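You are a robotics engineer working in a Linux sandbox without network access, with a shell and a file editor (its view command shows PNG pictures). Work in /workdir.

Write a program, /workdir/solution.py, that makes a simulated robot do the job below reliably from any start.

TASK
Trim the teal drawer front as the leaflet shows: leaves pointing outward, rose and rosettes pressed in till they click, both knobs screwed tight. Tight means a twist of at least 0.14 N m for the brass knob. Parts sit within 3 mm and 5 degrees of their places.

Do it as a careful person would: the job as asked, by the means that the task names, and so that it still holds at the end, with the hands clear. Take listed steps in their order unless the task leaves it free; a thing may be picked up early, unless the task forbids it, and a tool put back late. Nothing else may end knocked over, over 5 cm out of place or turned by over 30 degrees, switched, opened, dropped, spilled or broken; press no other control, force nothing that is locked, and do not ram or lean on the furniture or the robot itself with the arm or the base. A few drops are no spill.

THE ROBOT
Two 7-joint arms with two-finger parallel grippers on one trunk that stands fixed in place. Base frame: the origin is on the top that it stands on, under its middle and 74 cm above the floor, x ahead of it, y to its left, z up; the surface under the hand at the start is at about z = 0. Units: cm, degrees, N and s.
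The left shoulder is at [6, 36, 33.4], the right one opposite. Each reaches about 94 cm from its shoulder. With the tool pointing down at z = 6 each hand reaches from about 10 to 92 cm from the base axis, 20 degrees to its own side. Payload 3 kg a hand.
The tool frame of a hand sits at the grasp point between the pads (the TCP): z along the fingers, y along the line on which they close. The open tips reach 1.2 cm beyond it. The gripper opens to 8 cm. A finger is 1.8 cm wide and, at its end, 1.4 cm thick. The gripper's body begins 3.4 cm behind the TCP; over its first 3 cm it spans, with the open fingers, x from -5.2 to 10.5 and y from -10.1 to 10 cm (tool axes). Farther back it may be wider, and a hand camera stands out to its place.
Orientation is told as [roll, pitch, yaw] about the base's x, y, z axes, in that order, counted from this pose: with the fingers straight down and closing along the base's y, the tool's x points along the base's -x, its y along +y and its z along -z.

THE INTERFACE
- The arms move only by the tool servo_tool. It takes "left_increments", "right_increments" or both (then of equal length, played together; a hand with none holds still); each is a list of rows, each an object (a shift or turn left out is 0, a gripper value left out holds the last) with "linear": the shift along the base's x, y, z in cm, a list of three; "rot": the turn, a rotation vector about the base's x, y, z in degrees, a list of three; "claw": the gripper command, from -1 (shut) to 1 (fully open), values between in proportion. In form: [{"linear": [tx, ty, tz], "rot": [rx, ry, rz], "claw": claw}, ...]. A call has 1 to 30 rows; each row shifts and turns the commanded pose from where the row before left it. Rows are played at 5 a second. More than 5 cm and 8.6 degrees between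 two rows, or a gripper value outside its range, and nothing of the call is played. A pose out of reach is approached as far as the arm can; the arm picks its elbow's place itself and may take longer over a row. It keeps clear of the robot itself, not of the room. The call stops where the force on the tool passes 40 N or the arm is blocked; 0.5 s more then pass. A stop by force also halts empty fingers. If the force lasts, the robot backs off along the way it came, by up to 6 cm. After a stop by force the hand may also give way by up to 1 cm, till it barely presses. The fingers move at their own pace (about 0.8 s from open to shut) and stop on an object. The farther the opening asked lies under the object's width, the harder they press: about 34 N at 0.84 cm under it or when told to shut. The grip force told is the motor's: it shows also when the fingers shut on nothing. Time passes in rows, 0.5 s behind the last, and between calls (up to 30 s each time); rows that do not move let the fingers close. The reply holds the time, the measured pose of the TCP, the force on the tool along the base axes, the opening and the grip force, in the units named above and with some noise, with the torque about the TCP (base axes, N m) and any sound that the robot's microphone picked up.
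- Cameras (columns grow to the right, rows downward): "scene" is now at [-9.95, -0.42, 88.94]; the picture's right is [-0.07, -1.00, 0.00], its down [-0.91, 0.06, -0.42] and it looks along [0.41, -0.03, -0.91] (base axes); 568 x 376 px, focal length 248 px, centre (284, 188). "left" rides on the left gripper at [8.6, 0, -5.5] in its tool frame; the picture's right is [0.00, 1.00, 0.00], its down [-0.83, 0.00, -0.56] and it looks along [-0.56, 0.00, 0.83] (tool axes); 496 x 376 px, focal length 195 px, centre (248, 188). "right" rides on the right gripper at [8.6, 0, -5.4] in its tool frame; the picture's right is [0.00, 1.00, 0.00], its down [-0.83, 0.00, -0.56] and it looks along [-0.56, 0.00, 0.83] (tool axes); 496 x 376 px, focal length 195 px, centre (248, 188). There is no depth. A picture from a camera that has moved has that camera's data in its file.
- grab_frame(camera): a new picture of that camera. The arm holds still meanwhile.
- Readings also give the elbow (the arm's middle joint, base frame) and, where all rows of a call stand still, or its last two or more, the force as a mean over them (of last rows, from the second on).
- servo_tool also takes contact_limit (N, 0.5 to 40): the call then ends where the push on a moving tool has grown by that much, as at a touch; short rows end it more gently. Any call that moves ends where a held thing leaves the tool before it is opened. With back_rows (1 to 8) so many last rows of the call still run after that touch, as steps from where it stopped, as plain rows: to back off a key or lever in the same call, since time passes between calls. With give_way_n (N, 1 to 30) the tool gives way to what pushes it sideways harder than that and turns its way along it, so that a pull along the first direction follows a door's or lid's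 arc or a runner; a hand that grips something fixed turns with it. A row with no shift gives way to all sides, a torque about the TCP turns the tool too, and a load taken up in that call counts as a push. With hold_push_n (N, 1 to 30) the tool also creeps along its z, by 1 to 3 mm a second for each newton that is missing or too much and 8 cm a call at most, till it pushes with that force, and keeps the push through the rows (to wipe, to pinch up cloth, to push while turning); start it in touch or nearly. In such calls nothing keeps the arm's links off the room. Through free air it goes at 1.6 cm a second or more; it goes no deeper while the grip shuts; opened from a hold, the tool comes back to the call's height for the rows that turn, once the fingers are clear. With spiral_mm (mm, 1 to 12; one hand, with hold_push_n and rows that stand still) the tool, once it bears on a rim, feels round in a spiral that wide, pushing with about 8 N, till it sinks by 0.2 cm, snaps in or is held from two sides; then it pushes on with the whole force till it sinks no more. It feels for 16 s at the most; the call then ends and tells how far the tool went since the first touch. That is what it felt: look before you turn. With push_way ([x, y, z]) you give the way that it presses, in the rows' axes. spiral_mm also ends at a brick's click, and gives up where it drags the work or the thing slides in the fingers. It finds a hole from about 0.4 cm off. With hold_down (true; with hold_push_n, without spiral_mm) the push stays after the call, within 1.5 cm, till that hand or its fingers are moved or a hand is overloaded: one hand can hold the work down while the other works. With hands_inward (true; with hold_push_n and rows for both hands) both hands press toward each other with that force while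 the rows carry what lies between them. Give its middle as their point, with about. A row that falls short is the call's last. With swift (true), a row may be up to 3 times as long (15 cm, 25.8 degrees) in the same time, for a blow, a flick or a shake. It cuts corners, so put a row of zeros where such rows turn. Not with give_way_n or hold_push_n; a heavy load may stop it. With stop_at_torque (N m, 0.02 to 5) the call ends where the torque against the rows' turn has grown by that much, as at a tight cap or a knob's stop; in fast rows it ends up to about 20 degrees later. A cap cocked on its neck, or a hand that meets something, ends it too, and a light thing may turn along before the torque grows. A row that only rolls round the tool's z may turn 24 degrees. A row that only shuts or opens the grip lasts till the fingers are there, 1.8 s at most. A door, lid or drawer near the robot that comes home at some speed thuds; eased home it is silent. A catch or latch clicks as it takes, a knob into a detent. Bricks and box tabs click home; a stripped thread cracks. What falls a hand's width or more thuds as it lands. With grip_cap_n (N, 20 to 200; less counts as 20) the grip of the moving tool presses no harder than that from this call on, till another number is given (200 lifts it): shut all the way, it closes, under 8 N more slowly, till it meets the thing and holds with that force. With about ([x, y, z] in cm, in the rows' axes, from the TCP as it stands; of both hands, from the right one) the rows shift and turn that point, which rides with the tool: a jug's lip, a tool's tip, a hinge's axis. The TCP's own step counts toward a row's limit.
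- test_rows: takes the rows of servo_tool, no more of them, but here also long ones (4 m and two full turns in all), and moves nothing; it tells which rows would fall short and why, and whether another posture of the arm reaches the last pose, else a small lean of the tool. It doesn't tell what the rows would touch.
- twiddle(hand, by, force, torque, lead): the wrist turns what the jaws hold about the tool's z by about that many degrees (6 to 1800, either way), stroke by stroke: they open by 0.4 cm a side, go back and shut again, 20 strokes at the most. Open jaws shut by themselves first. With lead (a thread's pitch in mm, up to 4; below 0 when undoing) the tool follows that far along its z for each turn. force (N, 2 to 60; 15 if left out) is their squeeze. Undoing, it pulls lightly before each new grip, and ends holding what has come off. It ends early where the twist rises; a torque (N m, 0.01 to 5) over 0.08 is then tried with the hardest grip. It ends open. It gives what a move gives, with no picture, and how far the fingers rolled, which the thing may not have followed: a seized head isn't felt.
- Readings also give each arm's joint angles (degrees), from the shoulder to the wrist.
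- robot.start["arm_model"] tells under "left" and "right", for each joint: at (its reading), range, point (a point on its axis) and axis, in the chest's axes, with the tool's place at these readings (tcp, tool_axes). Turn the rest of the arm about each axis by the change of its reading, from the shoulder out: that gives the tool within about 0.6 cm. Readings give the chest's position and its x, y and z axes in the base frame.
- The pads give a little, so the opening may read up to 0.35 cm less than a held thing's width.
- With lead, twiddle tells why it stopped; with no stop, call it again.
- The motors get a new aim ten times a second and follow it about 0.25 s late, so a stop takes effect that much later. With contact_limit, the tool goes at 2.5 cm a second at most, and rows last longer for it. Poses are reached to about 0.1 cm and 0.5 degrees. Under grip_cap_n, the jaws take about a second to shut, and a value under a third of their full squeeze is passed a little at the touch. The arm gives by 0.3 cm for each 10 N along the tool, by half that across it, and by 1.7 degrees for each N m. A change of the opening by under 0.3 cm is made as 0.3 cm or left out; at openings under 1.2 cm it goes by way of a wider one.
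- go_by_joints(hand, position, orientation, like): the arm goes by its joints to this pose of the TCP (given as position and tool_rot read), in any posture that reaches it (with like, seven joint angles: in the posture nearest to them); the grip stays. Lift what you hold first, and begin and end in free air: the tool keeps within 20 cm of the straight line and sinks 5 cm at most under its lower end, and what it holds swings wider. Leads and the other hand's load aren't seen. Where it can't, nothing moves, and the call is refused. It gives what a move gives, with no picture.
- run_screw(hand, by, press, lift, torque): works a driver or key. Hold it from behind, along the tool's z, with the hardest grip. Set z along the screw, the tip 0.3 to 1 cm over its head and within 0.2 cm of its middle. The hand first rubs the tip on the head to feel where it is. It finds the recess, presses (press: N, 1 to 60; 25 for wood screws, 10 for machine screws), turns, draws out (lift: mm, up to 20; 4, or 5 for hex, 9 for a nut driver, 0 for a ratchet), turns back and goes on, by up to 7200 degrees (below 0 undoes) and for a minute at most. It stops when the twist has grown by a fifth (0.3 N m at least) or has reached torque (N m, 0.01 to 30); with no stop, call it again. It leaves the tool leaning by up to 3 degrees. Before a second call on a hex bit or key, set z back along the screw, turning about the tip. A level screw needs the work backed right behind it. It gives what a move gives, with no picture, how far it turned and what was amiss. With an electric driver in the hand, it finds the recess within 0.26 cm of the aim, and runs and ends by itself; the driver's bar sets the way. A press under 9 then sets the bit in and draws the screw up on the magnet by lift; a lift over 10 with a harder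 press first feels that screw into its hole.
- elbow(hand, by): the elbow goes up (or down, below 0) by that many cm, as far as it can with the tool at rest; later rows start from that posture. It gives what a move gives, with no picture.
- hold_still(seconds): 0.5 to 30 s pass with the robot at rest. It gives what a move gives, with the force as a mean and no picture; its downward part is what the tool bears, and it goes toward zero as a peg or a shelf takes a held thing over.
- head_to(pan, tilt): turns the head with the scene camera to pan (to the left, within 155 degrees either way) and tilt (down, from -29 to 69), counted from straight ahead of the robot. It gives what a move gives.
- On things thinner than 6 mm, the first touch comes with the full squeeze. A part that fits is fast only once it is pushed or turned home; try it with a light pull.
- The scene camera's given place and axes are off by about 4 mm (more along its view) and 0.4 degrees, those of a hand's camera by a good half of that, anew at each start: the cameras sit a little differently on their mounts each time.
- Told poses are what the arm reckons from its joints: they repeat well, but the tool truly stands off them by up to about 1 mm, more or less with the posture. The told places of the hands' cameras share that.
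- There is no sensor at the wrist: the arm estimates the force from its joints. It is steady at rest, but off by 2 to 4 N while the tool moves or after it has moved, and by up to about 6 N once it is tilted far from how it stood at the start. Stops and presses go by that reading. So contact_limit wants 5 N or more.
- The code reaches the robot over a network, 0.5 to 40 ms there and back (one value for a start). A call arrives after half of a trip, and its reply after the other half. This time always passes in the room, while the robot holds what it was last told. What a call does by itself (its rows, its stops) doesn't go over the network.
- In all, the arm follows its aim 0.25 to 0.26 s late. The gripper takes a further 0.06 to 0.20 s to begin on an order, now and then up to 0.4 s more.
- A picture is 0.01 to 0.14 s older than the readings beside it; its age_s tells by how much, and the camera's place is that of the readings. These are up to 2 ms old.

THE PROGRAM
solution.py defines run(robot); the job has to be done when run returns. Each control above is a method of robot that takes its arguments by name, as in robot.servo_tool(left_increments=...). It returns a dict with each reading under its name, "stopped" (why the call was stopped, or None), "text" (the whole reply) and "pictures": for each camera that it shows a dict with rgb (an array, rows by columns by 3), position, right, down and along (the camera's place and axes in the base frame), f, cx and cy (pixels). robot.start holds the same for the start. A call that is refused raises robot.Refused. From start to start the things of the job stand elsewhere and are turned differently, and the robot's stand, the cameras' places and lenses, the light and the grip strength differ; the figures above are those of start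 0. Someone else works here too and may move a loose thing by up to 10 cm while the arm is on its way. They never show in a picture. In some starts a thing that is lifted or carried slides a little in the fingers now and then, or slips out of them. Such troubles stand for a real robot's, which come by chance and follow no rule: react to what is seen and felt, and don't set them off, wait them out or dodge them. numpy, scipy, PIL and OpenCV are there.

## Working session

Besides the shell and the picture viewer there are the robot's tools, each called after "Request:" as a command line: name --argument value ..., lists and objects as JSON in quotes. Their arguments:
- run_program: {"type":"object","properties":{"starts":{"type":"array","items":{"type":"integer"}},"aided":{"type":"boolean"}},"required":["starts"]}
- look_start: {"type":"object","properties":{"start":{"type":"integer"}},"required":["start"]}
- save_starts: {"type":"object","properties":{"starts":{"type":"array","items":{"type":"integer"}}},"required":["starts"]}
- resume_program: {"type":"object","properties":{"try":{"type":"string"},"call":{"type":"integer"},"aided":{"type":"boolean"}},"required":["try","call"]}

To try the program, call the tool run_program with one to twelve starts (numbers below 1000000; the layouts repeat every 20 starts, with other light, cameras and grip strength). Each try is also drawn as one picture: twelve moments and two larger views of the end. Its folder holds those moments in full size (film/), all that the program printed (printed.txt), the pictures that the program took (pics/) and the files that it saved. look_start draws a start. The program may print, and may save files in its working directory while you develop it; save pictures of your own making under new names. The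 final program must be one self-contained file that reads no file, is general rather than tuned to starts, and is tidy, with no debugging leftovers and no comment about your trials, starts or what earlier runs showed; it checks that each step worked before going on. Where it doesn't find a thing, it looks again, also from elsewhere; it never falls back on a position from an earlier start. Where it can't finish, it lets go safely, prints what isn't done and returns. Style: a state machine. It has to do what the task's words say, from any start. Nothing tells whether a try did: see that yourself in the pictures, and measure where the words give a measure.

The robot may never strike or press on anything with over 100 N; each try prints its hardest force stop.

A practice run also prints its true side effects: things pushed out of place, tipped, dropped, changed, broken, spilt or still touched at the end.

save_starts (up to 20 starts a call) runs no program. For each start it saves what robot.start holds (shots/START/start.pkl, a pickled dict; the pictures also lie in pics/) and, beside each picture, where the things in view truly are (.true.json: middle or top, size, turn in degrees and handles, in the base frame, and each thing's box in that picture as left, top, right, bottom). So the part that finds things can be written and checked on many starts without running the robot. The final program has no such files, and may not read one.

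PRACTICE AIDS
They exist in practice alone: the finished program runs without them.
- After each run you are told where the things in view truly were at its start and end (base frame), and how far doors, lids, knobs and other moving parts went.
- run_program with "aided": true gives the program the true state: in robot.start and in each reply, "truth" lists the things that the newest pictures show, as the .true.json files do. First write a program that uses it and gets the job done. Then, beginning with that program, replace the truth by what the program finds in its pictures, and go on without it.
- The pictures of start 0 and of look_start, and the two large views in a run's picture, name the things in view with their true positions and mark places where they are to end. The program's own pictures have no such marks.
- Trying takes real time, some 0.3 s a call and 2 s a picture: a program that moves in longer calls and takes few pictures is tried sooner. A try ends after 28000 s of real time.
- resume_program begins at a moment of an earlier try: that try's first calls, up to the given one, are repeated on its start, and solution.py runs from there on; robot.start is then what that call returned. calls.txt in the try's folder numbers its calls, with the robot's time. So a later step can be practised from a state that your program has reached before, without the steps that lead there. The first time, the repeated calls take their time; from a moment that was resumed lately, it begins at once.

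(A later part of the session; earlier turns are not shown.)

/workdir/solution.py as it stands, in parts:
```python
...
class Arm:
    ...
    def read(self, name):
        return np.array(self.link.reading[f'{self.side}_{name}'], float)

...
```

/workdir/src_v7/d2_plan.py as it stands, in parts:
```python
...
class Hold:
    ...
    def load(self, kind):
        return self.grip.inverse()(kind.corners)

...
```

Request:
run_program --starts '[72,73,74,75,76,77,78,79,81,83,84,86]'

```text
start 72: the program ran to its end; ended at 943 s after 407 calls; force stops 0; side effects: none; picture: runs/034_start72/film.png
truly, at the start (base frame, cm): long beaded moulding middle [33.5, 36.0, 3.0], turned 0.0 degrees; long beaded moulding middle [33.5, 31.0, 3.0], turned 0.0 degrees; short beaded moulding middle [29.5, 26.0, 3.0], turned 0.0 degrees; short beaded moulding middle [29.5, 21.0, 3.0], turned 0.0 degrees; cast leaf middle [40.4, 26.0, 2.9], turned 0.0 degrees; cast leaf middle [40.4, 21.0, 2.9], turned 0.0 degrees; small cast rosette middle [25.5, -26.5, 3.3], turned -90.0 degrees; small cast rosette middle [25.5, -33.5, 3.3], turned -90.0 degrees; small cast rosette middle [25.5, -40.5, 3.3], turned -90.0 degrees; small cast rosette middle [33.0, -26.5, 3.3], turned -90.0 degrees; large cast rose middle [33.0, -33.5, 3.6], turned -90.0 degrees; brass knob middle [40.5, -26.5, 3.9], turned -90.0 degrees; brass knob middle [40.5, -33.5, 3.9], turned -90.0 degrees; drawer front leaflet middle [66.0, -2.5, 13.3], turned -90.0 degrees; trim carrying board middle [37.5, -2.5, 1.4], turned -90.0 degrees
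truly, at the end (base frame, cm): long beaded moulding middle [25.0, -2.5, 3.6], turned -90.0 degrees; long beaded moulding middle [37.0, -2.5, 3.6], turned -90.0 degrees; short beaded moulding middle [31.0, -12.5, 3.6], turned -180.0 degrees; short beaded moulding middle [31.1, 7.5, 3.6], turned 180.0 degrees; cast leaf middle [31.1, 3.0, 3.5], turned 90.0 degrees; cast leaf middle [31.0, -7.9, 3.5], turned -90.0 degrees; small cast rosette middle [25.0, -12.5, 3.9], turned -90.0 degrees; small cast rosette middle [37.1, 7.5, 3.9], turned -91.0 degrees; small cast rosette middle [37.0, -12.5, 3.9], turned -90.0 degrees; small cast rosette middle [25.1, 7.5, 3.9], turned -90.0 degrees; large cast rose middle [31.0, -2.5, 4.2], turned -90.0 degrees; brass knob middle [30.9, -17.7, 4.5], turned -88.0 degrees; brass knob middle [31.1, 12.7, 4.5], turned -90.0 degrees

start 73: the program ran to its end; ended at 1154 s after 505 calls; force stops 0; side effects: none; picture: runs/034_start73/film.png
truly, at the start (base frame, cm): long beaded moulding middle [28.5, 36.0, 3.0], turned 0.0 degrees; long beaded moulding middle [28.5, 31.0, 3.0], turned 0.0 degrees; short beaded moulding middle [24.5, 26.0, 3.0], turned 0.0 degrees; short beaded moulding middle [24.5, 21.0, 3.0], turned 0.0 degrees; cast leaf middle [35.3, 26.0, 2.9], turned 0.0 degrees; cast leaf middle [35.3, 21.0, 2.9], turned 0.0 degrees; small cast rosette middle [20.5, -26.5, 3.3], turned -90.0 degrees; small cast rosette middle [20.5, -33.5, 3.3], turned -90.0 degrees; small cast rosette middle [28.0, -26.5, 3.3], turned -90.0 degrees; large cast rose middle [28.0, -33.5, 3.6], turned -90.0 degrees; brass knob middle [35.5, -26.5, 3.9], turned -90.0 degrees; brass knob middle [35.5, -33.5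, 3.9], turned -90.0 degrees; drawer front leaflet middle [61.0, -2.5, 13.3], turned -90.0 degrees; trim carrying board middle [32.5, -2.5, 1.4], turned -90.0 degrees; drawer front middle [26.0, -2.5, 2.4], turned -90.0 degrees
truly, at the end (base frame, cm): long beaded moulding middle [32.0, -2.5, 3.6], turned -90.0 degrees; long beaded moulding middle [20.0, -2.5, 3.6], turned 90.0 degrees; short beaded moulding middle [26.0, -12.5, 3.6], turned 0.0 degrees; short beaded moulding middle [26.1, 7.4, 3.6], turned -1.0 degrees; cast leaf middle [26.1, 2.9, 3.5], turned 90.0 degrees; cast leaf middle [26.0, -8.0, 3.5], turned -90.0 degrees; small cast rosette middle [20.0, -12.5, 3.9], turned -90.0 degrees; small cast rosette middle [32.1, 7.4, 3.9], turned -90.0 degrees; small cast rosette middle [32.0, -12.6, 3.9], turned -89.0 degrees; small cast rosette middle [20.1, 7.5, 3.9], turned -90.0 degrees; large cast rose middle [26.0, -2.5, 4.2], turned 15.0 degrees; brass knob middle [26.0, -17.7, 4.5], turned -89.0 degrees; brass knob middle [26.1, 12.7, 4.5], turned -82.0 degrees
carry: the part slipped out of the left hand
grasp: the left arm falls short of [ 20. -34.   7.]

start 74: the program ran to its end; ended at 932 s after 403 calls; force stops 0; side effects: none; picture: runs/034_start74/film.png
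truly, at the start (base frame, cm): long beaded moulding middle [33.5, 36.0, 3.0], turned 0.0 degrees; long beaded moulding middle [33.5, 31.0, 3.0], turned 0.0 degrees; short beaded moulding middle [29.5, 26.0, 3.0], turned 0.0 degrees; short beaded moulding middle [29.5, 21.0, 3.0], turned 0.0 degrees; cast leaf middle [40.3, 26.0, 2.9], turned 0.0 degrees; cast leaf middle [40.3, 21.0, 2.9], turned 0.0 degrees; small cast rosette middle [25.5, -26.5, 3.3], turned -90.0 degrees; small cast rosette middle [25.5, -33.5, 3.3], turned -90.0 degrees; small cast rosette middle [25.5, -40.5, 3.3], turned -90.0 degrees; small cast rosette middle [33.0, -26.5, 3.3], turned -90.0 degrees; large cast rose middle [33.0, -33.5, 3.6], turned -90.0 degrees; brass knob middle [40.5, -26.5, 3.9], turned -90.0 degrees; brass knob middle [40.5, -33.5, 3.9], turned -90.0 degrees; drawer front leaflet middle [66.0, -2.5, 13.3], turned -90.0 degrees; trim carrying board middle [37.5, -2.5, 1.4], turned -90.0 degrees; drawer front middle [31.0, -2.5, 2.4], turned -90.0 degrees
truly, at the end (base frame, cm): long beaded moulding middle [37.0, -2.5, 3.6], turned -90.0 degrees; long beaded moulding middle [25.0, -2.5, 3.6], turned -90.0 degrees; short beaded moulding middle [31.1, 7.5, 3.6], turned 0.0 degrees; short beaded moulding middle [31.0, -12.5, 3.6], turned 0.0 degrees; cast leaf middle [31.0, -8.0, 3.5], turned -90.0 degrees; cast leaf middle [31.1, 2.9, 3.5], turned 90.0 degrees; small cast rosette middle [25.1, 7.5, 3.9], turned -90.0 degrees; small cast rosette middle [37.1, 7.4, 3.9], turned -90.0 degrees; small cast rosette middle [37.0, -12.6, 3.9], turned -90.0 degrees; small cast rosette middle [25.0, -12.5, 3.9], turned -90.0 degrees; large cast rose middle [31.0, -2.5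, 4.2], turned -90.0 degrees; brass knob middle [30.9, -17.7, 4.5], turned -82.0 degrees; brass knob middle [31.1, 12.7, 4.5], turned -88.0 degrees

start 75: the program ran to its end; ended at 978 s after 411 calls; force stops 0; side effects: none; picture: runs/034_start75/film.png
truly, at the start (base frame, cm): long beaded moulding middle [28.5, 36.0, 3.0], turned 0.0 degrees; long beaded moulding middle [28.5, 31.0, 3.0], turned 0.0 degrees; short beaded moulding middle [24.5, 26.0, 3.0], turned 0.0 degrees; short beaded moulding middle [24.5, 21.0, 3.0], turned 0.0 degrees; cast leaf middle [35.3, 26.0, 2.9], turned 0.0 degrees; cast leaf middle [35.3, 21.0, 2.9], turned 0.0 degrees; small cast rosette middle [20.5, -26.5, 3.3], turned -90.0 degrees; small cast rosette middle [20.5, -33.5, 3.3], turned -90.0 degrees; small cast rosette middle [28.0, -26.5, 3.3], turned -90.0 degrees; large cast rose middle [28.0, -33.5, 3.6], turned -90.0 degrees; brass knob middle [35.5, -26.5, 3.9], turned -90.0 degrees; brass knob middle [35.5, -33.5, 3.9], turned -90.0 degrees; drawer front leaflet middle [61.0, -2.5, 13.3], turned -90.0 degrees; trim carrying board middle [32.5, -2.5, 1.4], turned -90.0 degrees
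truly, at the end (base frame, cm): long beaded moulding middle [32.0, -2.6, 3.6], turned -90.0 degrees; long beaded moulding middle [20.0, -2.5, 3.6], turned 90.0 degrees; short beaded moulding middle [25.9, -12.5, 3.6], turned 0.0 degrees; short beaded moulding middle [26.1, 7.4, 3.6], turned 180.0 degrees; cast leaf middle [26.0, -8.0, 3.5], turned -91.0 degrees; cast leaf middle [26.0, 2.9, 3.5], turned 90.0 degrees; small cast rosette middle [20.0, -12.5, 3.9], turned -91.0 degrees; small cast rosette middle [32.1, 7.4, 3.9], turned -91.0 degrees; small cast rosette middle [32.0, -12.6, 3.9], turned -90.0 degrees; small cast rosette middle [20.1, 7.5, 3.9], turned -90.0 degrees; large cast rose middle [26.0, -2.5, 4.2], turned -91.0 degrees; brass knob middle [25.9, -17.7, 4.5], turned -84.0 degrees; brass knob middle [26.1, 12.7, 4.5], turned -81.0 degrees

start 76: the program ran to its end; ended at 927 s after 408 calls; force stops 0; side effects: none; picture: runs/034_start76/film.png
truly, at the start (base frame, cm): long beaded moulding middle [33.5, 36.0, 3.0], turned 0.0 degrees; long beaded moulding middle [33.5, 31.0, 3.0], turned 0.0 degrees; short beaded moulding middle [29.5, 26.0, 3.0], turned 0.0 degrees; short beaded moulding middle [29.5, 21.0, 3.0], turned 0.0 degrees; cast leaf middle [40.3, 26.0, 2.9], turned 0.0 degrees; cast leaf middle [40.3, 21.0, 2.9], turned 0.0 degrees; small cast rosette middle [25.5, -26.5, 3.3], turned -90.0 degrees; small cast rosette middle [25.5, -33.5, 3.3], turned -90.0 degrees; small cast rosette middle [25.5, -40.5, 3.3], turned -90.0 degrees; small cast rosette middle [33.0, -26.5, 3.3], turned -90.0 degrees; large cast rose middle [33.0, -33.5, 3.6], turned -90.0 degrees; brass knob middle [40.5, -26.5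, 3.9], turned -90.0 degrees; brass knob middle [40.5, -33.5, 3.9], turned -90.0 degrees; drawer front leaflet middle [66.0, -2.5, 13.3], turned -90.0 degrees; trim carrying board middle [37.5, -2.5, 1.4], turned -90.0 degrees; drawer front middle [31.0, -2.5, 2.4], turned -90.0 degrees
truly, at the end (base frame, cm): long beaded moulding middle [37.0, -2.6, 3.6], turned 90.0 degrees; long beaded moulding middle [25.0, -2.5, 3.6], turned 90.0 degrees; short beaded moulding middle [30.9, -12.6, 3.6], turned 0.0 degrees; short beaded moulding middle [31.1, 7.5, 3.6], turned 0.0 degrees; cast leaf middle [31.0, -8.0, 3.5], turned -90.0 degrees; cast leaf middle [31.0, 2.9, 3.5], turned 90.0 degrees; small cast rosette middle [25.1, 7.5, 3.9], turned -90.0 degrees; small cast rosette middle [37.1, 7.4, 3.9], turned -90.0 degrees; small cast rosette middle [37.0, -12.6, 3.9], turned -90.0 degrees; small cast rosette middle [25.0, -12.5, 3.9], turned -90.0 degrees; large cast rose middle [31.0, -2.5, 4.2], turned -90.0 degrees; brass knob middle [30.9, -17.7, 4.5], turned -84.0 degrees; brass knob middle [31.1, 12.7, 4.5], turned -90.0 degrees

start 77: the program ran to its end; ended at 1016 s after 455 calls; force stops 0; side effects: none; picture: runs/034_start77/film.png
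truly, at the start (base frame, cm): long beaded moulding middle [28.5, 36.0, 3.0], turned 0.0 degrees; long beaded moulding middle [28.5, 31.0, 3.0], turned 0.0 degrees; short beaded moulding middle [24.5, 26.0, 3.0], turned 0.0 degrees; short beaded moulding middle [24.5, 21.0, 3.0], turned 0.0 degrees; cast leaf middle [35.4, 26.0, 2.9], turned 0.0 degrees; cast leaf middle [35.4, 21.0, 2.9], turned 0.0 degrees; small cast rosette middle [20.5, -26.5, 3.3], turned -90.0 degrees; small cast rosette middle [20.5, -33.5, 3.3], turned -90.0 degrees; small cast rosette middle [28.0, -26.5, 3.3], turned -90.0 degrees; large cast rose middle [28.0, -33.5, 3.6], turned -90.0 degrees; brass knob middle [35.5, -26.5, 3.9], turned -90.0 degrees; brass knob middle [35.5, -33.5, 3.9], turned -90.0 degrees; drawer front leaflet middle [61.0, -2.5, 13.3], turned -90.0 degrees
truly, at the end (base frame, cm): long beaded moulding middle [32.0, -2.6, 3.6], turned -90.0 degrees; long beaded moulding middle [20.0, -2.5, 3.6], turned 90.0 degrees; short beaded moulding middle [25.9, -12.6, 3.6], turned 0.0 degrees; short beaded moulding middle [26.1, 7.5, 3.6], turned 180.0 degrees; cast leaf middle [26.0, 2.9, 3.5], turned 89.0 degrees; cast leaf middle [26.0, -8.0, 3.5], turned -90.0 degrees; small cast rosette middle [20.0, -12.5, 3.9], turned -91.0 degrees; small cast rosette middle [32.1, 7.4, 3.9], turned -90.0 degrees; small cast rosette middle [32.0, -12.6, 3.9], turned -90.0 degrees; small cast rosette middle [20.1, 7.5, 3.9], turned -90.0 degrees; large cast rose middle [26.0, -2.6, 4.2], turned -90.0 degrees; brass knob middle [25.9, -17.8, 4.5], turned -97.0 degrees; brass knob middle [26.1, 12.6, 4.5], turned -88.0 degrees
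grasp: the left arm falls short of [ 20. -34.   7.]

start 78: the program ran to its end; ended at 977 s after 415 calls; force stops 0; side effects: none; picture: runs/034_start78/film.png
truly, at the start (base frame, cm): long beaded moulding middle [28.5, 36.0, 3.0], turned 0.0 degrees; long beaded moulding middle [28.5, 31.0, 3.0], turned 0.0 degrees; short beaded moulding middle [24.5, 26.0, 3.0], turned 0.0 degrees; short beaded moulding middle [24.5, 21.0, 3.0], turned 0.0 degrees; cast leaf middle [35.4, 26.0, 2.9], turned 0.0 degrees; cast leaf middle [35.4, 21.0, 2.9], turned 0.0 degrees; small cast rosette middle [20.5, -26.5, 3.3], turned -90.0 degrees; small cast rosette middle [20.5, -33.5, 3.3], turned -90.0 degrees; small cast rosette middle [28.0, -26.5, 3.3], turned -90.0 degrees; large cast rose middle [28.0, -33.5, 3.6], turned -90.0 degrees; brass knob middle [35.5, -26.5, 3.9], turned -90.0 degrees; brass knob middle [35.5, -33.5, 3.9], turned -90.0 degrees; drawer front leaflet middle [61.0, -2.5, 13.3], turned -90.0 degrees; trim carrying board middle [32.5, -2.5, 1.4], turned -90.0 degrees; drawer front middle [26.0, -2.5, 2.4], turned -90.0 degrees
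truly, at the end (base frame, cm): long beaded moulding middle [20.0, -2.5, 3.6], turned 90.0 degrees; long beaded moulding middle [32.0, -2.6, 3.6], turned -90.0 degrees; short beaded moulding middle [26.1, 7.5, 3.6], turned -1.0 degrees; short beaded moulding middle [25.9, -12.5, 3.6], turned 0.0 degrees; cast leaf middle [26.0, 2.9, 3.5], turned 90.0 degrees; cast leaf middle [26.0, -8.0, 3.5], turned -90.0 degrees; small cast rosette middle [20.0, -12.5, 3.9], turned -91.0 degrees; small cast rosette middle [32.1, 7.4, 3.9], turned -91.0 degrees; small cast rosette middle [32.0, -12.6, 3.9], turned -91.0 degrees; small cast rosette middle [20.1, 7.5, 3.9], turned -91.0 degrees; large cast rose middle [26.0, -2.5, 4.2], turned -90.0 degrees; brass knob middle [25.9, -17.7, 4.5], turned -91.0 degrees; brass knob middle [26.1, 12.7, 4.5], turned -85.0 degrees

start 79: the program ran to its end; ended at 1266 s after 551 calls; force stops 0; side effects: none; picture: runs/034_start79/film.png
truly, at the start (base frame, cm): long beaded moulding middle [28.5, 36.0, 3.0], turned 0.0 degrees; long beaded moulding middle [28.5, 31.0, 3.0], turned 0.0 degrees; short beaded moulding middle [24.5, 26.0, 3.0], turned 0.0 degrees; short beaded moulding middle [24.5, 21.0, 3.0], turned 0.0 degrees; cast leaf middle [35.3, 26.0, 2.9], turned 0.0 degrees; cast leaf middle [35.3, 21.0, 2.9], turned 0.0 degrees; small cast rosette middle [20.5, -26.5, 3.3], turned -90.0 degrees; small cast rosette middle [20.5, -33.5, 3.3], turned -90.0 degrees; small cast rosette middle [28.0, -26.5, 3.3], turned -90.0 degrees; large cast rose middle [28.0, -33.5, 3.6], turned -90.0 degrees; brass knob middle [35.5, -26.5, 3.9], turned -90.0 degrees; brass knob middle [35.5, -33.5, 3.9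], turned -90.0 degrees; drawer front leaflet middle [61.0, -2.5, 13.3], turned -90.0 degrees
truly, at the end (base frame, cm): long beaded moulding middle [32.0, -2.5, 3.6], turned -90.0 degrees; long beaded moulding middle [20.0, -2.5, 3.6], turned -90.0 degrees; short beaded moulding middle [25.9, -12.5, 3.6], turned 0.0 degrees; short beaded moulding middle [26.1, 7.5, 3.6], turned -1.0 degrees; cast leaf middle [26.1, 2.9, 3.5], turned 90.0 degrees; cast leaf middle [26.0, -8.0, 3.5], turned -90.0 degrees; small cast rosette middle [20.0, -12.5, 3.9], turned -90.0 degrees; small cast rosette middle [32.1, 7.4, 3.9], turned -82.0 degrees; small cast rosette middle [32.0, -12.6, 3.9], turned -90.0 degrees; small cast rosette middle [20.1, 7.5, 3.9], turned -90.0 degrees; large cast rose middle [26.0, -2.5, 4.2], turned -90.0 degrees; brass knob middle [25.9, -17.7, 4.5], turned -84.0 degrees; brass knob middle [26.1, 12.7, 4.5], turned -96.0 degrees
carry: the part slipped out of the right hand
lift: the part slipped out of the right hand
grasp: the left arm falls short of [ 20. -34.   7.]

start 81: the program ran to its end; ended at 1014 s after 441 calls; force stops 0; side effects: none; picture: runs/034_start81/film.png
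truly, at the start (base frame, cm): long beaded moulding middle [28.5, 31.0, 3.0], turned 0.0 degrees; long beaded moulding middle [28.5, 26.0, 3.0], turned 0.0 degrees; short beaded moulding middle [24.5, 21.0, 3.0], turned 0.0 degrees; short beaded moulding middle [24.5, 16.0, 3.0], turned 0.0 degrees; cast leaf middle [35.3, 21.0, 2.9], turned 0.0 degrees; cast leaf middle [35.3, 16.0, 2.9], turned 0.0 degrees; small cast rosette middle [20.5, -31.5, 3.3], turned -90.0 degrees; small cast rosette middle [28.0, -31.5, 3.3], turned -90.0 degrees; large cast rose middle [28.0, -38.5, 3.6], turned -90.0 degrees; brass knob middle [35.5, -31.5, 3.9], turned -90.0 degrees; brass knob middle [35.5, -38.5, 3.9], turned -90.0 degrees; drawer front leaflet middle [61.0, -7.5, 13.3], turned -90.0 degrees; trim carrying board middle [32.5, -7.5, 1.4], turned -90.0 degrees
truly, at the end (base frame, cm): long beaded moulding middle [20.0, -7.5, 3.6], turned -90.0 degrees; long beaded moulding middle [32.0, -7.5, 3.6], turned -90.0 degrees; short beaded moulding middle [26.1, 2.5, 3.6], turned 179.0 degrees; short beaded moulding middle [26.0, -17.5, 3.6], turned -180.0 degrees; cast leaf middle [26.0, -2.1, 3.5], turned 90.0 degrees; cast leaf middle [26.0, -13.0, 3.5], turned -90.0 degrees; small cast rosette middle [20.0, -17.5, 3.9], turned -90.0 degrees; small cast rosette middle [32.0, -17.5, 3.9], turned -90.0 degrees; small cast rosette middle [32.1, 2.5, 3.9], turned -90.0 degrees; small cast rosette middle [20.1, 2.5, 3.9], turned -90.0 degrees; large cast rose middle [26.0, -7.5, 4.2], turned -90.0 degrees; brass knob middle [25.9, -22.7, 4.5], turned -85.0 degrees; brass knob middle [26.1, 7.7, 4.5], turned -90.0 degrees

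start 83: the program ran to its end; ended at 1004 s after 437 calls; force stops 0; side effects: none; picture: runs/034_start83/film.png
truly, at the start (base frame, cm): long beaded moulding middle [28.5, 41.0, 3.0], turned 0.0 degrees; long beaded moulding middle [28.5, 36.0, 3.0], turned 0.0 degrees; short beaded moulding middle [24.5, 31.0, 3.0], turned 0.0 degrees; short beaded moulding middle [24.5, 26.0, 3.0], turned 0.0 degrees; cast leaf middle [35.4, 31.0, 2.9], turned 0.0 degrees; cast leaf middle [35.4, 26.0, 2.9], turned 0.0 degrees; small cast rosette middle [20.5, -21.5, 3.3], turned -90.0 degrees; small cast rosette middle [20.5, -28.5, 3.3], turned -90.0 degrees; small cast rosette middle [20.5, -35.5, 3.3], turned -90.0 degrees; small cast rosette middle [28.0, -21.5, 3.3], turned -90.0 degrees; large cast rose middle [28.0, -28.5, 3.6], turned -90.0 degrees; brass knob middle [35.5, -21.5, 3.9], turned -90.0 degrees; brass knob middle [35.5, -28.5, 3.9], turned -90.0 degrees; drawer front leaflet middle [61.4, 1.4, 13.3], turned -91.0 degrees; trim carrying board middle [32.5, 2.5, 1.4], turned -90.0 degrees; drawer front middle [26.0, 2.5, 2.4], turned -90.0 degrees
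truly, at the end (base frame, cm): long beaded moulding middle [32.0, 2.5, 3.6], turned -90.0 degrees; long beaded moulding middle [20.0, 2.6, 3.6], turned -90.0 degrees; short beaded moulding middle [26.0, -7.5, 3.6], turned -1.0 degrees; short beaded moulding middle [26.0, 12.5, 3.6], turned 180.0 degrees; cast leaf middle [26.1, 8.0, 3.5], turned 90.0 degrees; cast leaf middle [26.0, -2.9, 3.5], turned -91.0 degrees; small cast rosette middle [20.0, -7.5, 3.9], turned -90.0 degrees; small cast rosette middle [32.0, 12.5, 3.9], turned -91.0 degrees; small cast rosette middle [32.0, -7.5, 3.9], turned -90.0 degrees; small cast rosette middle [20.0, 12.5, 3.9], turned -91.0 degrees; large cast rose middle [26.0, 2.5, 4.2], turned -90.0 degrees; brass knob middle [26.0, -12.7, 4.5], turned -84.0 degrees; brass knob middle [26.1, 17.7, 4.5], turned -89.0 degrees

start 84: the program ran to its end; ended at 913 s after 401 calls; force stops 0; side effects: none; picture: runs/034_start84/film.png
truly, at the start (base frame, cm): long beaded moulding middle [33.5, 46.0, 3.0], turned 0.0 degrees; long beaded moulding middle [33.5, 41.0, 3.0], turned 0.0 degrees; short beaded moulding middle [29.5, 36.0, 3.0], turned 0.0 degrees; short beaded moulding middle [29.5, 31.0, 3.0], turned 0.0 degrees; cast leaf middle [40.3, 36.0, 2.9], turned 0.0 degrees; cast leaf middle [40.3, 31.0, 2.9], turned 0.0 degrees; small cast rosette middle [25.5, -16.5, 3.3], turned -90.0 degrees; small cast rosette middle [25.5, -23.5, 3.3], turned -90.0 degrees; small cast rosette middle [25.5, -30.5, 3.3], turned -90.0 degrees; small cast rosette middle [33.0, -16.5, 3.3], turned -90.0 degrees; large cast rose middle [33.0, -23.5, 3.6], turned -90.0 degrees; brass knob middle [40.5, -16.5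, 3.9], turned -90.0 degrees; brass knob middle [40.5, -23.5, 3.9], turned -90.0 degrees; drawer front leaflet middle [66.0, 7.5, 13.3], turned -90.0 degrees; trim carrying board middle [37.5, 7.5, 1.4], turned -90.0 degrees
truly, at the end (base frame, cm): long beaded moulding middle [37.0, 7.5, 3.6], turned -90.0 degrees; long beaded moulding middle [25.0, 7.6, 3.6], turned 90.0 degrees; short beaded moulding middle [31.0, -2.5, 3.6], turned 180.0 degrees; short beaded moulding middle [31.1, 17.5, 3.6], turned 0.0 degrees; cast leaf middle [31.1, 13.0, 3.5], turned 89.0 degrees; cast leaf middle [31.0, 2.1, 3.5], turned -91.0 degrees; small cast rosette middle [37.0, 17.5, 3.9], turned -90.0 degrees; small cast rosette middle [25.0, -2.5, 3.9], turned -90.0 degrees; small cast rosette middle [37.0, -2.5, 3.9], turned -90.0 degrees; small cast rosette middle [25.0, 17.5, 3.9], turned -90.0 degrees; large cast rose middle [31.0, 7.5, 4.2], turned -91.0 degrees; brass knob middle [31.0, -7.7, 4.5], turned -76.0 degrees; brass knob middle [31.1, 22.7, 4.5], turned -84.0 degrees

start 86: the program ran to its end; ended at 934 s after 399 calls; force stops 0; side effects: none; picture: runs/034_start86/film.png
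truly, at the start (base frame, cm): long beaded moulding middle [33.5, 31.0, 3.0], turned 0.0 degrees; long beaded moulding middle [33.5, 26.0, 3.0], turned 0.0 degrees; short beaded moulding middle [29.5, 21.0, 3.0], turned 0.0 degrees; short beaded moulding middle [29.5, 16.0, 3.0], turned 0.0 degrees; cast leaf middle [40.3, 21.0, 2.9], turned 0.0 degrees; cast leaf middle [40.3, 16.0, 2.9], turned 0.0 degrees; small cast rosette middle [25.5, -31.5, 3.3], turned -90.0 degrees; small cast rosette middle [25.5, -38.5, 3.3], turned -90.0 degrees; small cast rosette middle [33.0, -31.5, 3.3], turned -90.0 degrees; large cast rose middle [33.0, -38.5, 3.6], turned -90.0 degrees; brass knob middle [40.5, -31.5, 3.9], turned -90.0 degrees; brass knob middle [40.5, -38.5, 3.9], turned -90.0 degrees; drawer front leaflet middle [66.0, -7.5, 13.3], turned -90.0 degrees; trim carrying board middle [37.5, -7.5, 1.4], turned -90.0 degrees; drawer front middle [31.0, -7.5, 2.4], turned -90.0 degrees
truly, at the end (base frame, cm): long beaded moulding middle [37.0, -7.6, 3.6], turned -91.0 degrees; long beaded moulding middle [25.0, -7.5, 3.6], turned 90.0 degrees; short beaded moulding middle [31.1, 2.5, 3.6], turned 0.0 degrees; short beaded moulding middle [31.0, -17.5, 3.6], turned 180.0 degrees; cast leaf middle [31.0, -13.0, 3.5], turned -90.0 degrees; cast leaf middle [31.1, -2.1, 3.5], turned 90.0 degrees; small cast rosette middle [25.0, -17.5, 3.9], turned -90.0 degrees; small cast rosette middle [37.0, -17.6, 3.9], turned -91.0 degrees; small cast rosette middle [37.1, 2.4, 3.9], turned -90.0 degrees; small cast rosette middle [25.1, 2.5, 3.9], turned -91.0 degrees; large cast rose middle [31.0, -7.5, 4.2], turned -90.0 degrees; brass knob middle [30.9, -22.7, 4.5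], turned -88.0 degrees; brass knob middle [31.1, 7.7, 4.5], turned -90.0 degrees
```

```bash
cd /workdir; ls shots/0 shots/0/pics; python3 - <<'E'
import json,glob
for f in sorted(glob.glob('shots/0/pics/*.true.json'))[:3]:
    d=json.load(open(f)); print(f,type(d).__name__, list(d)[:8] if isinstance(d,dict) else len(d))
    T=d if isinstance(d,list) else [x for v in d.values() if isinstance(v,list) for x in v]
    seen=set()
    for t in T:
        if isinstance(t,dict) and t.get('name') not in seen and any(k in t.get('name','') for k in ('rose','leaf','knob','place')): seen.add(t['name']); print('  ',json.dumps(t)[:260])
E
```

```text
shots/0:
pics
start.pkl

shots/0/pics:
000_left.json
000_left.png
000_left.true.json
000_right.json
000_right.png
000_right.true.json
000_scene.json
000_scene.png
000_scene.true.json
shots/0/pics/000_left.true.json dict ['time_s', 'things']
   {"name": "cast leaf", "centre": [35.4, 26.0, 2.9], "size": [4.9, 2.3, 2.0], "yaw": 0.0, "tilt": 0, "foot_top_z": [1.9, 3.9]}
   {"name": "small cast rosette", "centre": [20.5, -26.5, 3.3], "size": [3.0, 3.0, 2.7], "yaw": -90.0, "tilt": 0, "foot_top_z": [1.9, 4.6]}
   {"name": "large cast rose", "centre": [28.0, -33.5, 3.6], "size": [4.6, 4.6, 3.4], "yaw": -90.0, "tilt": 0, "foot_top_z": [1.9, 5.3]}
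   {"name": "brass knob", "centre": [35.5, -26.5, 3.9], "size": [3.0, 3.0, 4.2], "yaw": -90.0, "tilt": 0, "foot_top_z": [1.8, 6.0]}
   {"name": "drawer front leaflet", "centre": [61.5, -2.8, 13.3], "size": [42.0, 19.3, 26.5], "yaw": -90.0, "tilt": 0, "foot_top_z": [0.0, 26.5], "box": [0, 16, 348, 316]}
shots/0/pics/000_right.true.json dict ['time_s', 'things']
   {"name": "cast leaf", "centre": [35.4, 26.0, 2.9], "size": [4.9, 2.3, 2.0], "yaw": 0.0, "tilt": 0, "foot_top_z": [1.9, 3.9]}
   {"name": "small cast rosette", "centre": [20.5, -26.5, 3.3], "size": [3.0, 3.0, 2.7], "yaw": -90.0, "tilt": 0, "foot_top_z": [1.9, 4.6]}
   {"name": "large cast rose", "centre": [28.0, -33.5, 3.6], "size": [4.6, 4.6, 3.4], "yaw": -90.0, "tilt": 0, "foot_top_z": [1.9, 5.3]}
   {"name": "brass knob", "centre": [35.5, -26.5, 3.9], "size": [3.0, 3.0, 4.2], "yaw": -90.0, "tilt": 0, "foot_top_z": [1.8, 6.0], "box": [251, 25, 278, 58]}
   {"name": "drawer front leaflet", "centre": [61.5, -2.8, 13.3], "size": [42.0, 19.3, 26.5], "yaw": -90.0, "tilt": 0, "foot_top_z": [0.0, 26.5], "box": [268, 156, 496, 347]}
shots/0/pics/000_scene.true.json dict ['time_s', 'things']
   {"name": "cast leaf", "centre": [35.4, 26.0, 2.9], "size": [4.9, 2.3, 2.0], "yaw": 0.0, "tilt": 0, "foot_top_z": [1.9, 3.9], "box": [204, 171, 210, 183]}
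   {"name": "small cast rosette", "centre": [20.5, -26.5, 3.3], "size": [3.0, 3.0, 2.7], "yaw": -90.0, "tilt": 0, "foot_top_z": [1.9, 4.6], "box": [343, 200, 352, 209]}
   {"name": "large cast rose", "centre": [28.0, -33.5, 3.6], "size": [4.6, 4.6, 3.4], "yaw": -90.0, "tilt": 0, "foot_top_z": [1.9, 5.3], "box": [356, 179, 369, 191]}
   {"name": "brass knob", "centre": [35.5, -26.5, 3.9], "size": [3.0, 3.0, 4.2], "yaw": -90.0, "tilt": 0, "foot_top_z": [1.8, 6.0], "box": [338, 163, 346, 172]}
   {"name": "drawer front leaflet", "centre": [61.5, -2.8, 13.3], "size": [42.0, 19.3, 26.5], "yaw": -90.0, "tilt": 0, "foot_top_z": [0.0, 26.5], "box": [217, 62, 333, 144]}
```

View /workdir/runs/034_start73/film.png

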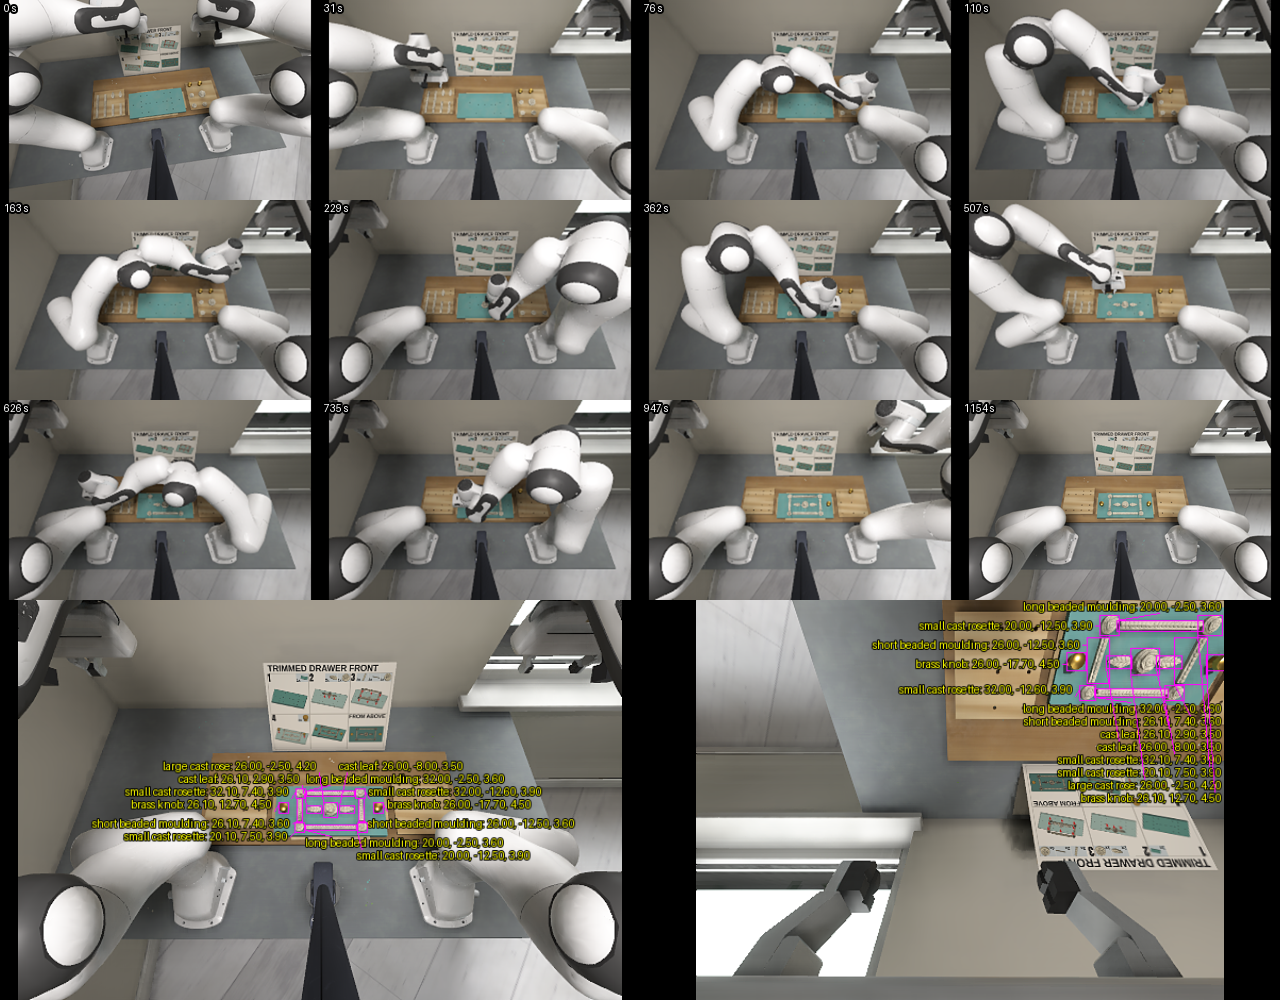

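```bash
cd /workdir && cmp solution.py dev/clean_v8.py && echo same && python3 -c "import ast;ast.parse(open('solution.py').read());print('parses')" && wc -l solution.py && grep -nE "open\(|pickle|truth|imwrite|\.save\(|np\.load" solution.py | head
```

```text
same
parses
1807 solution.py
```

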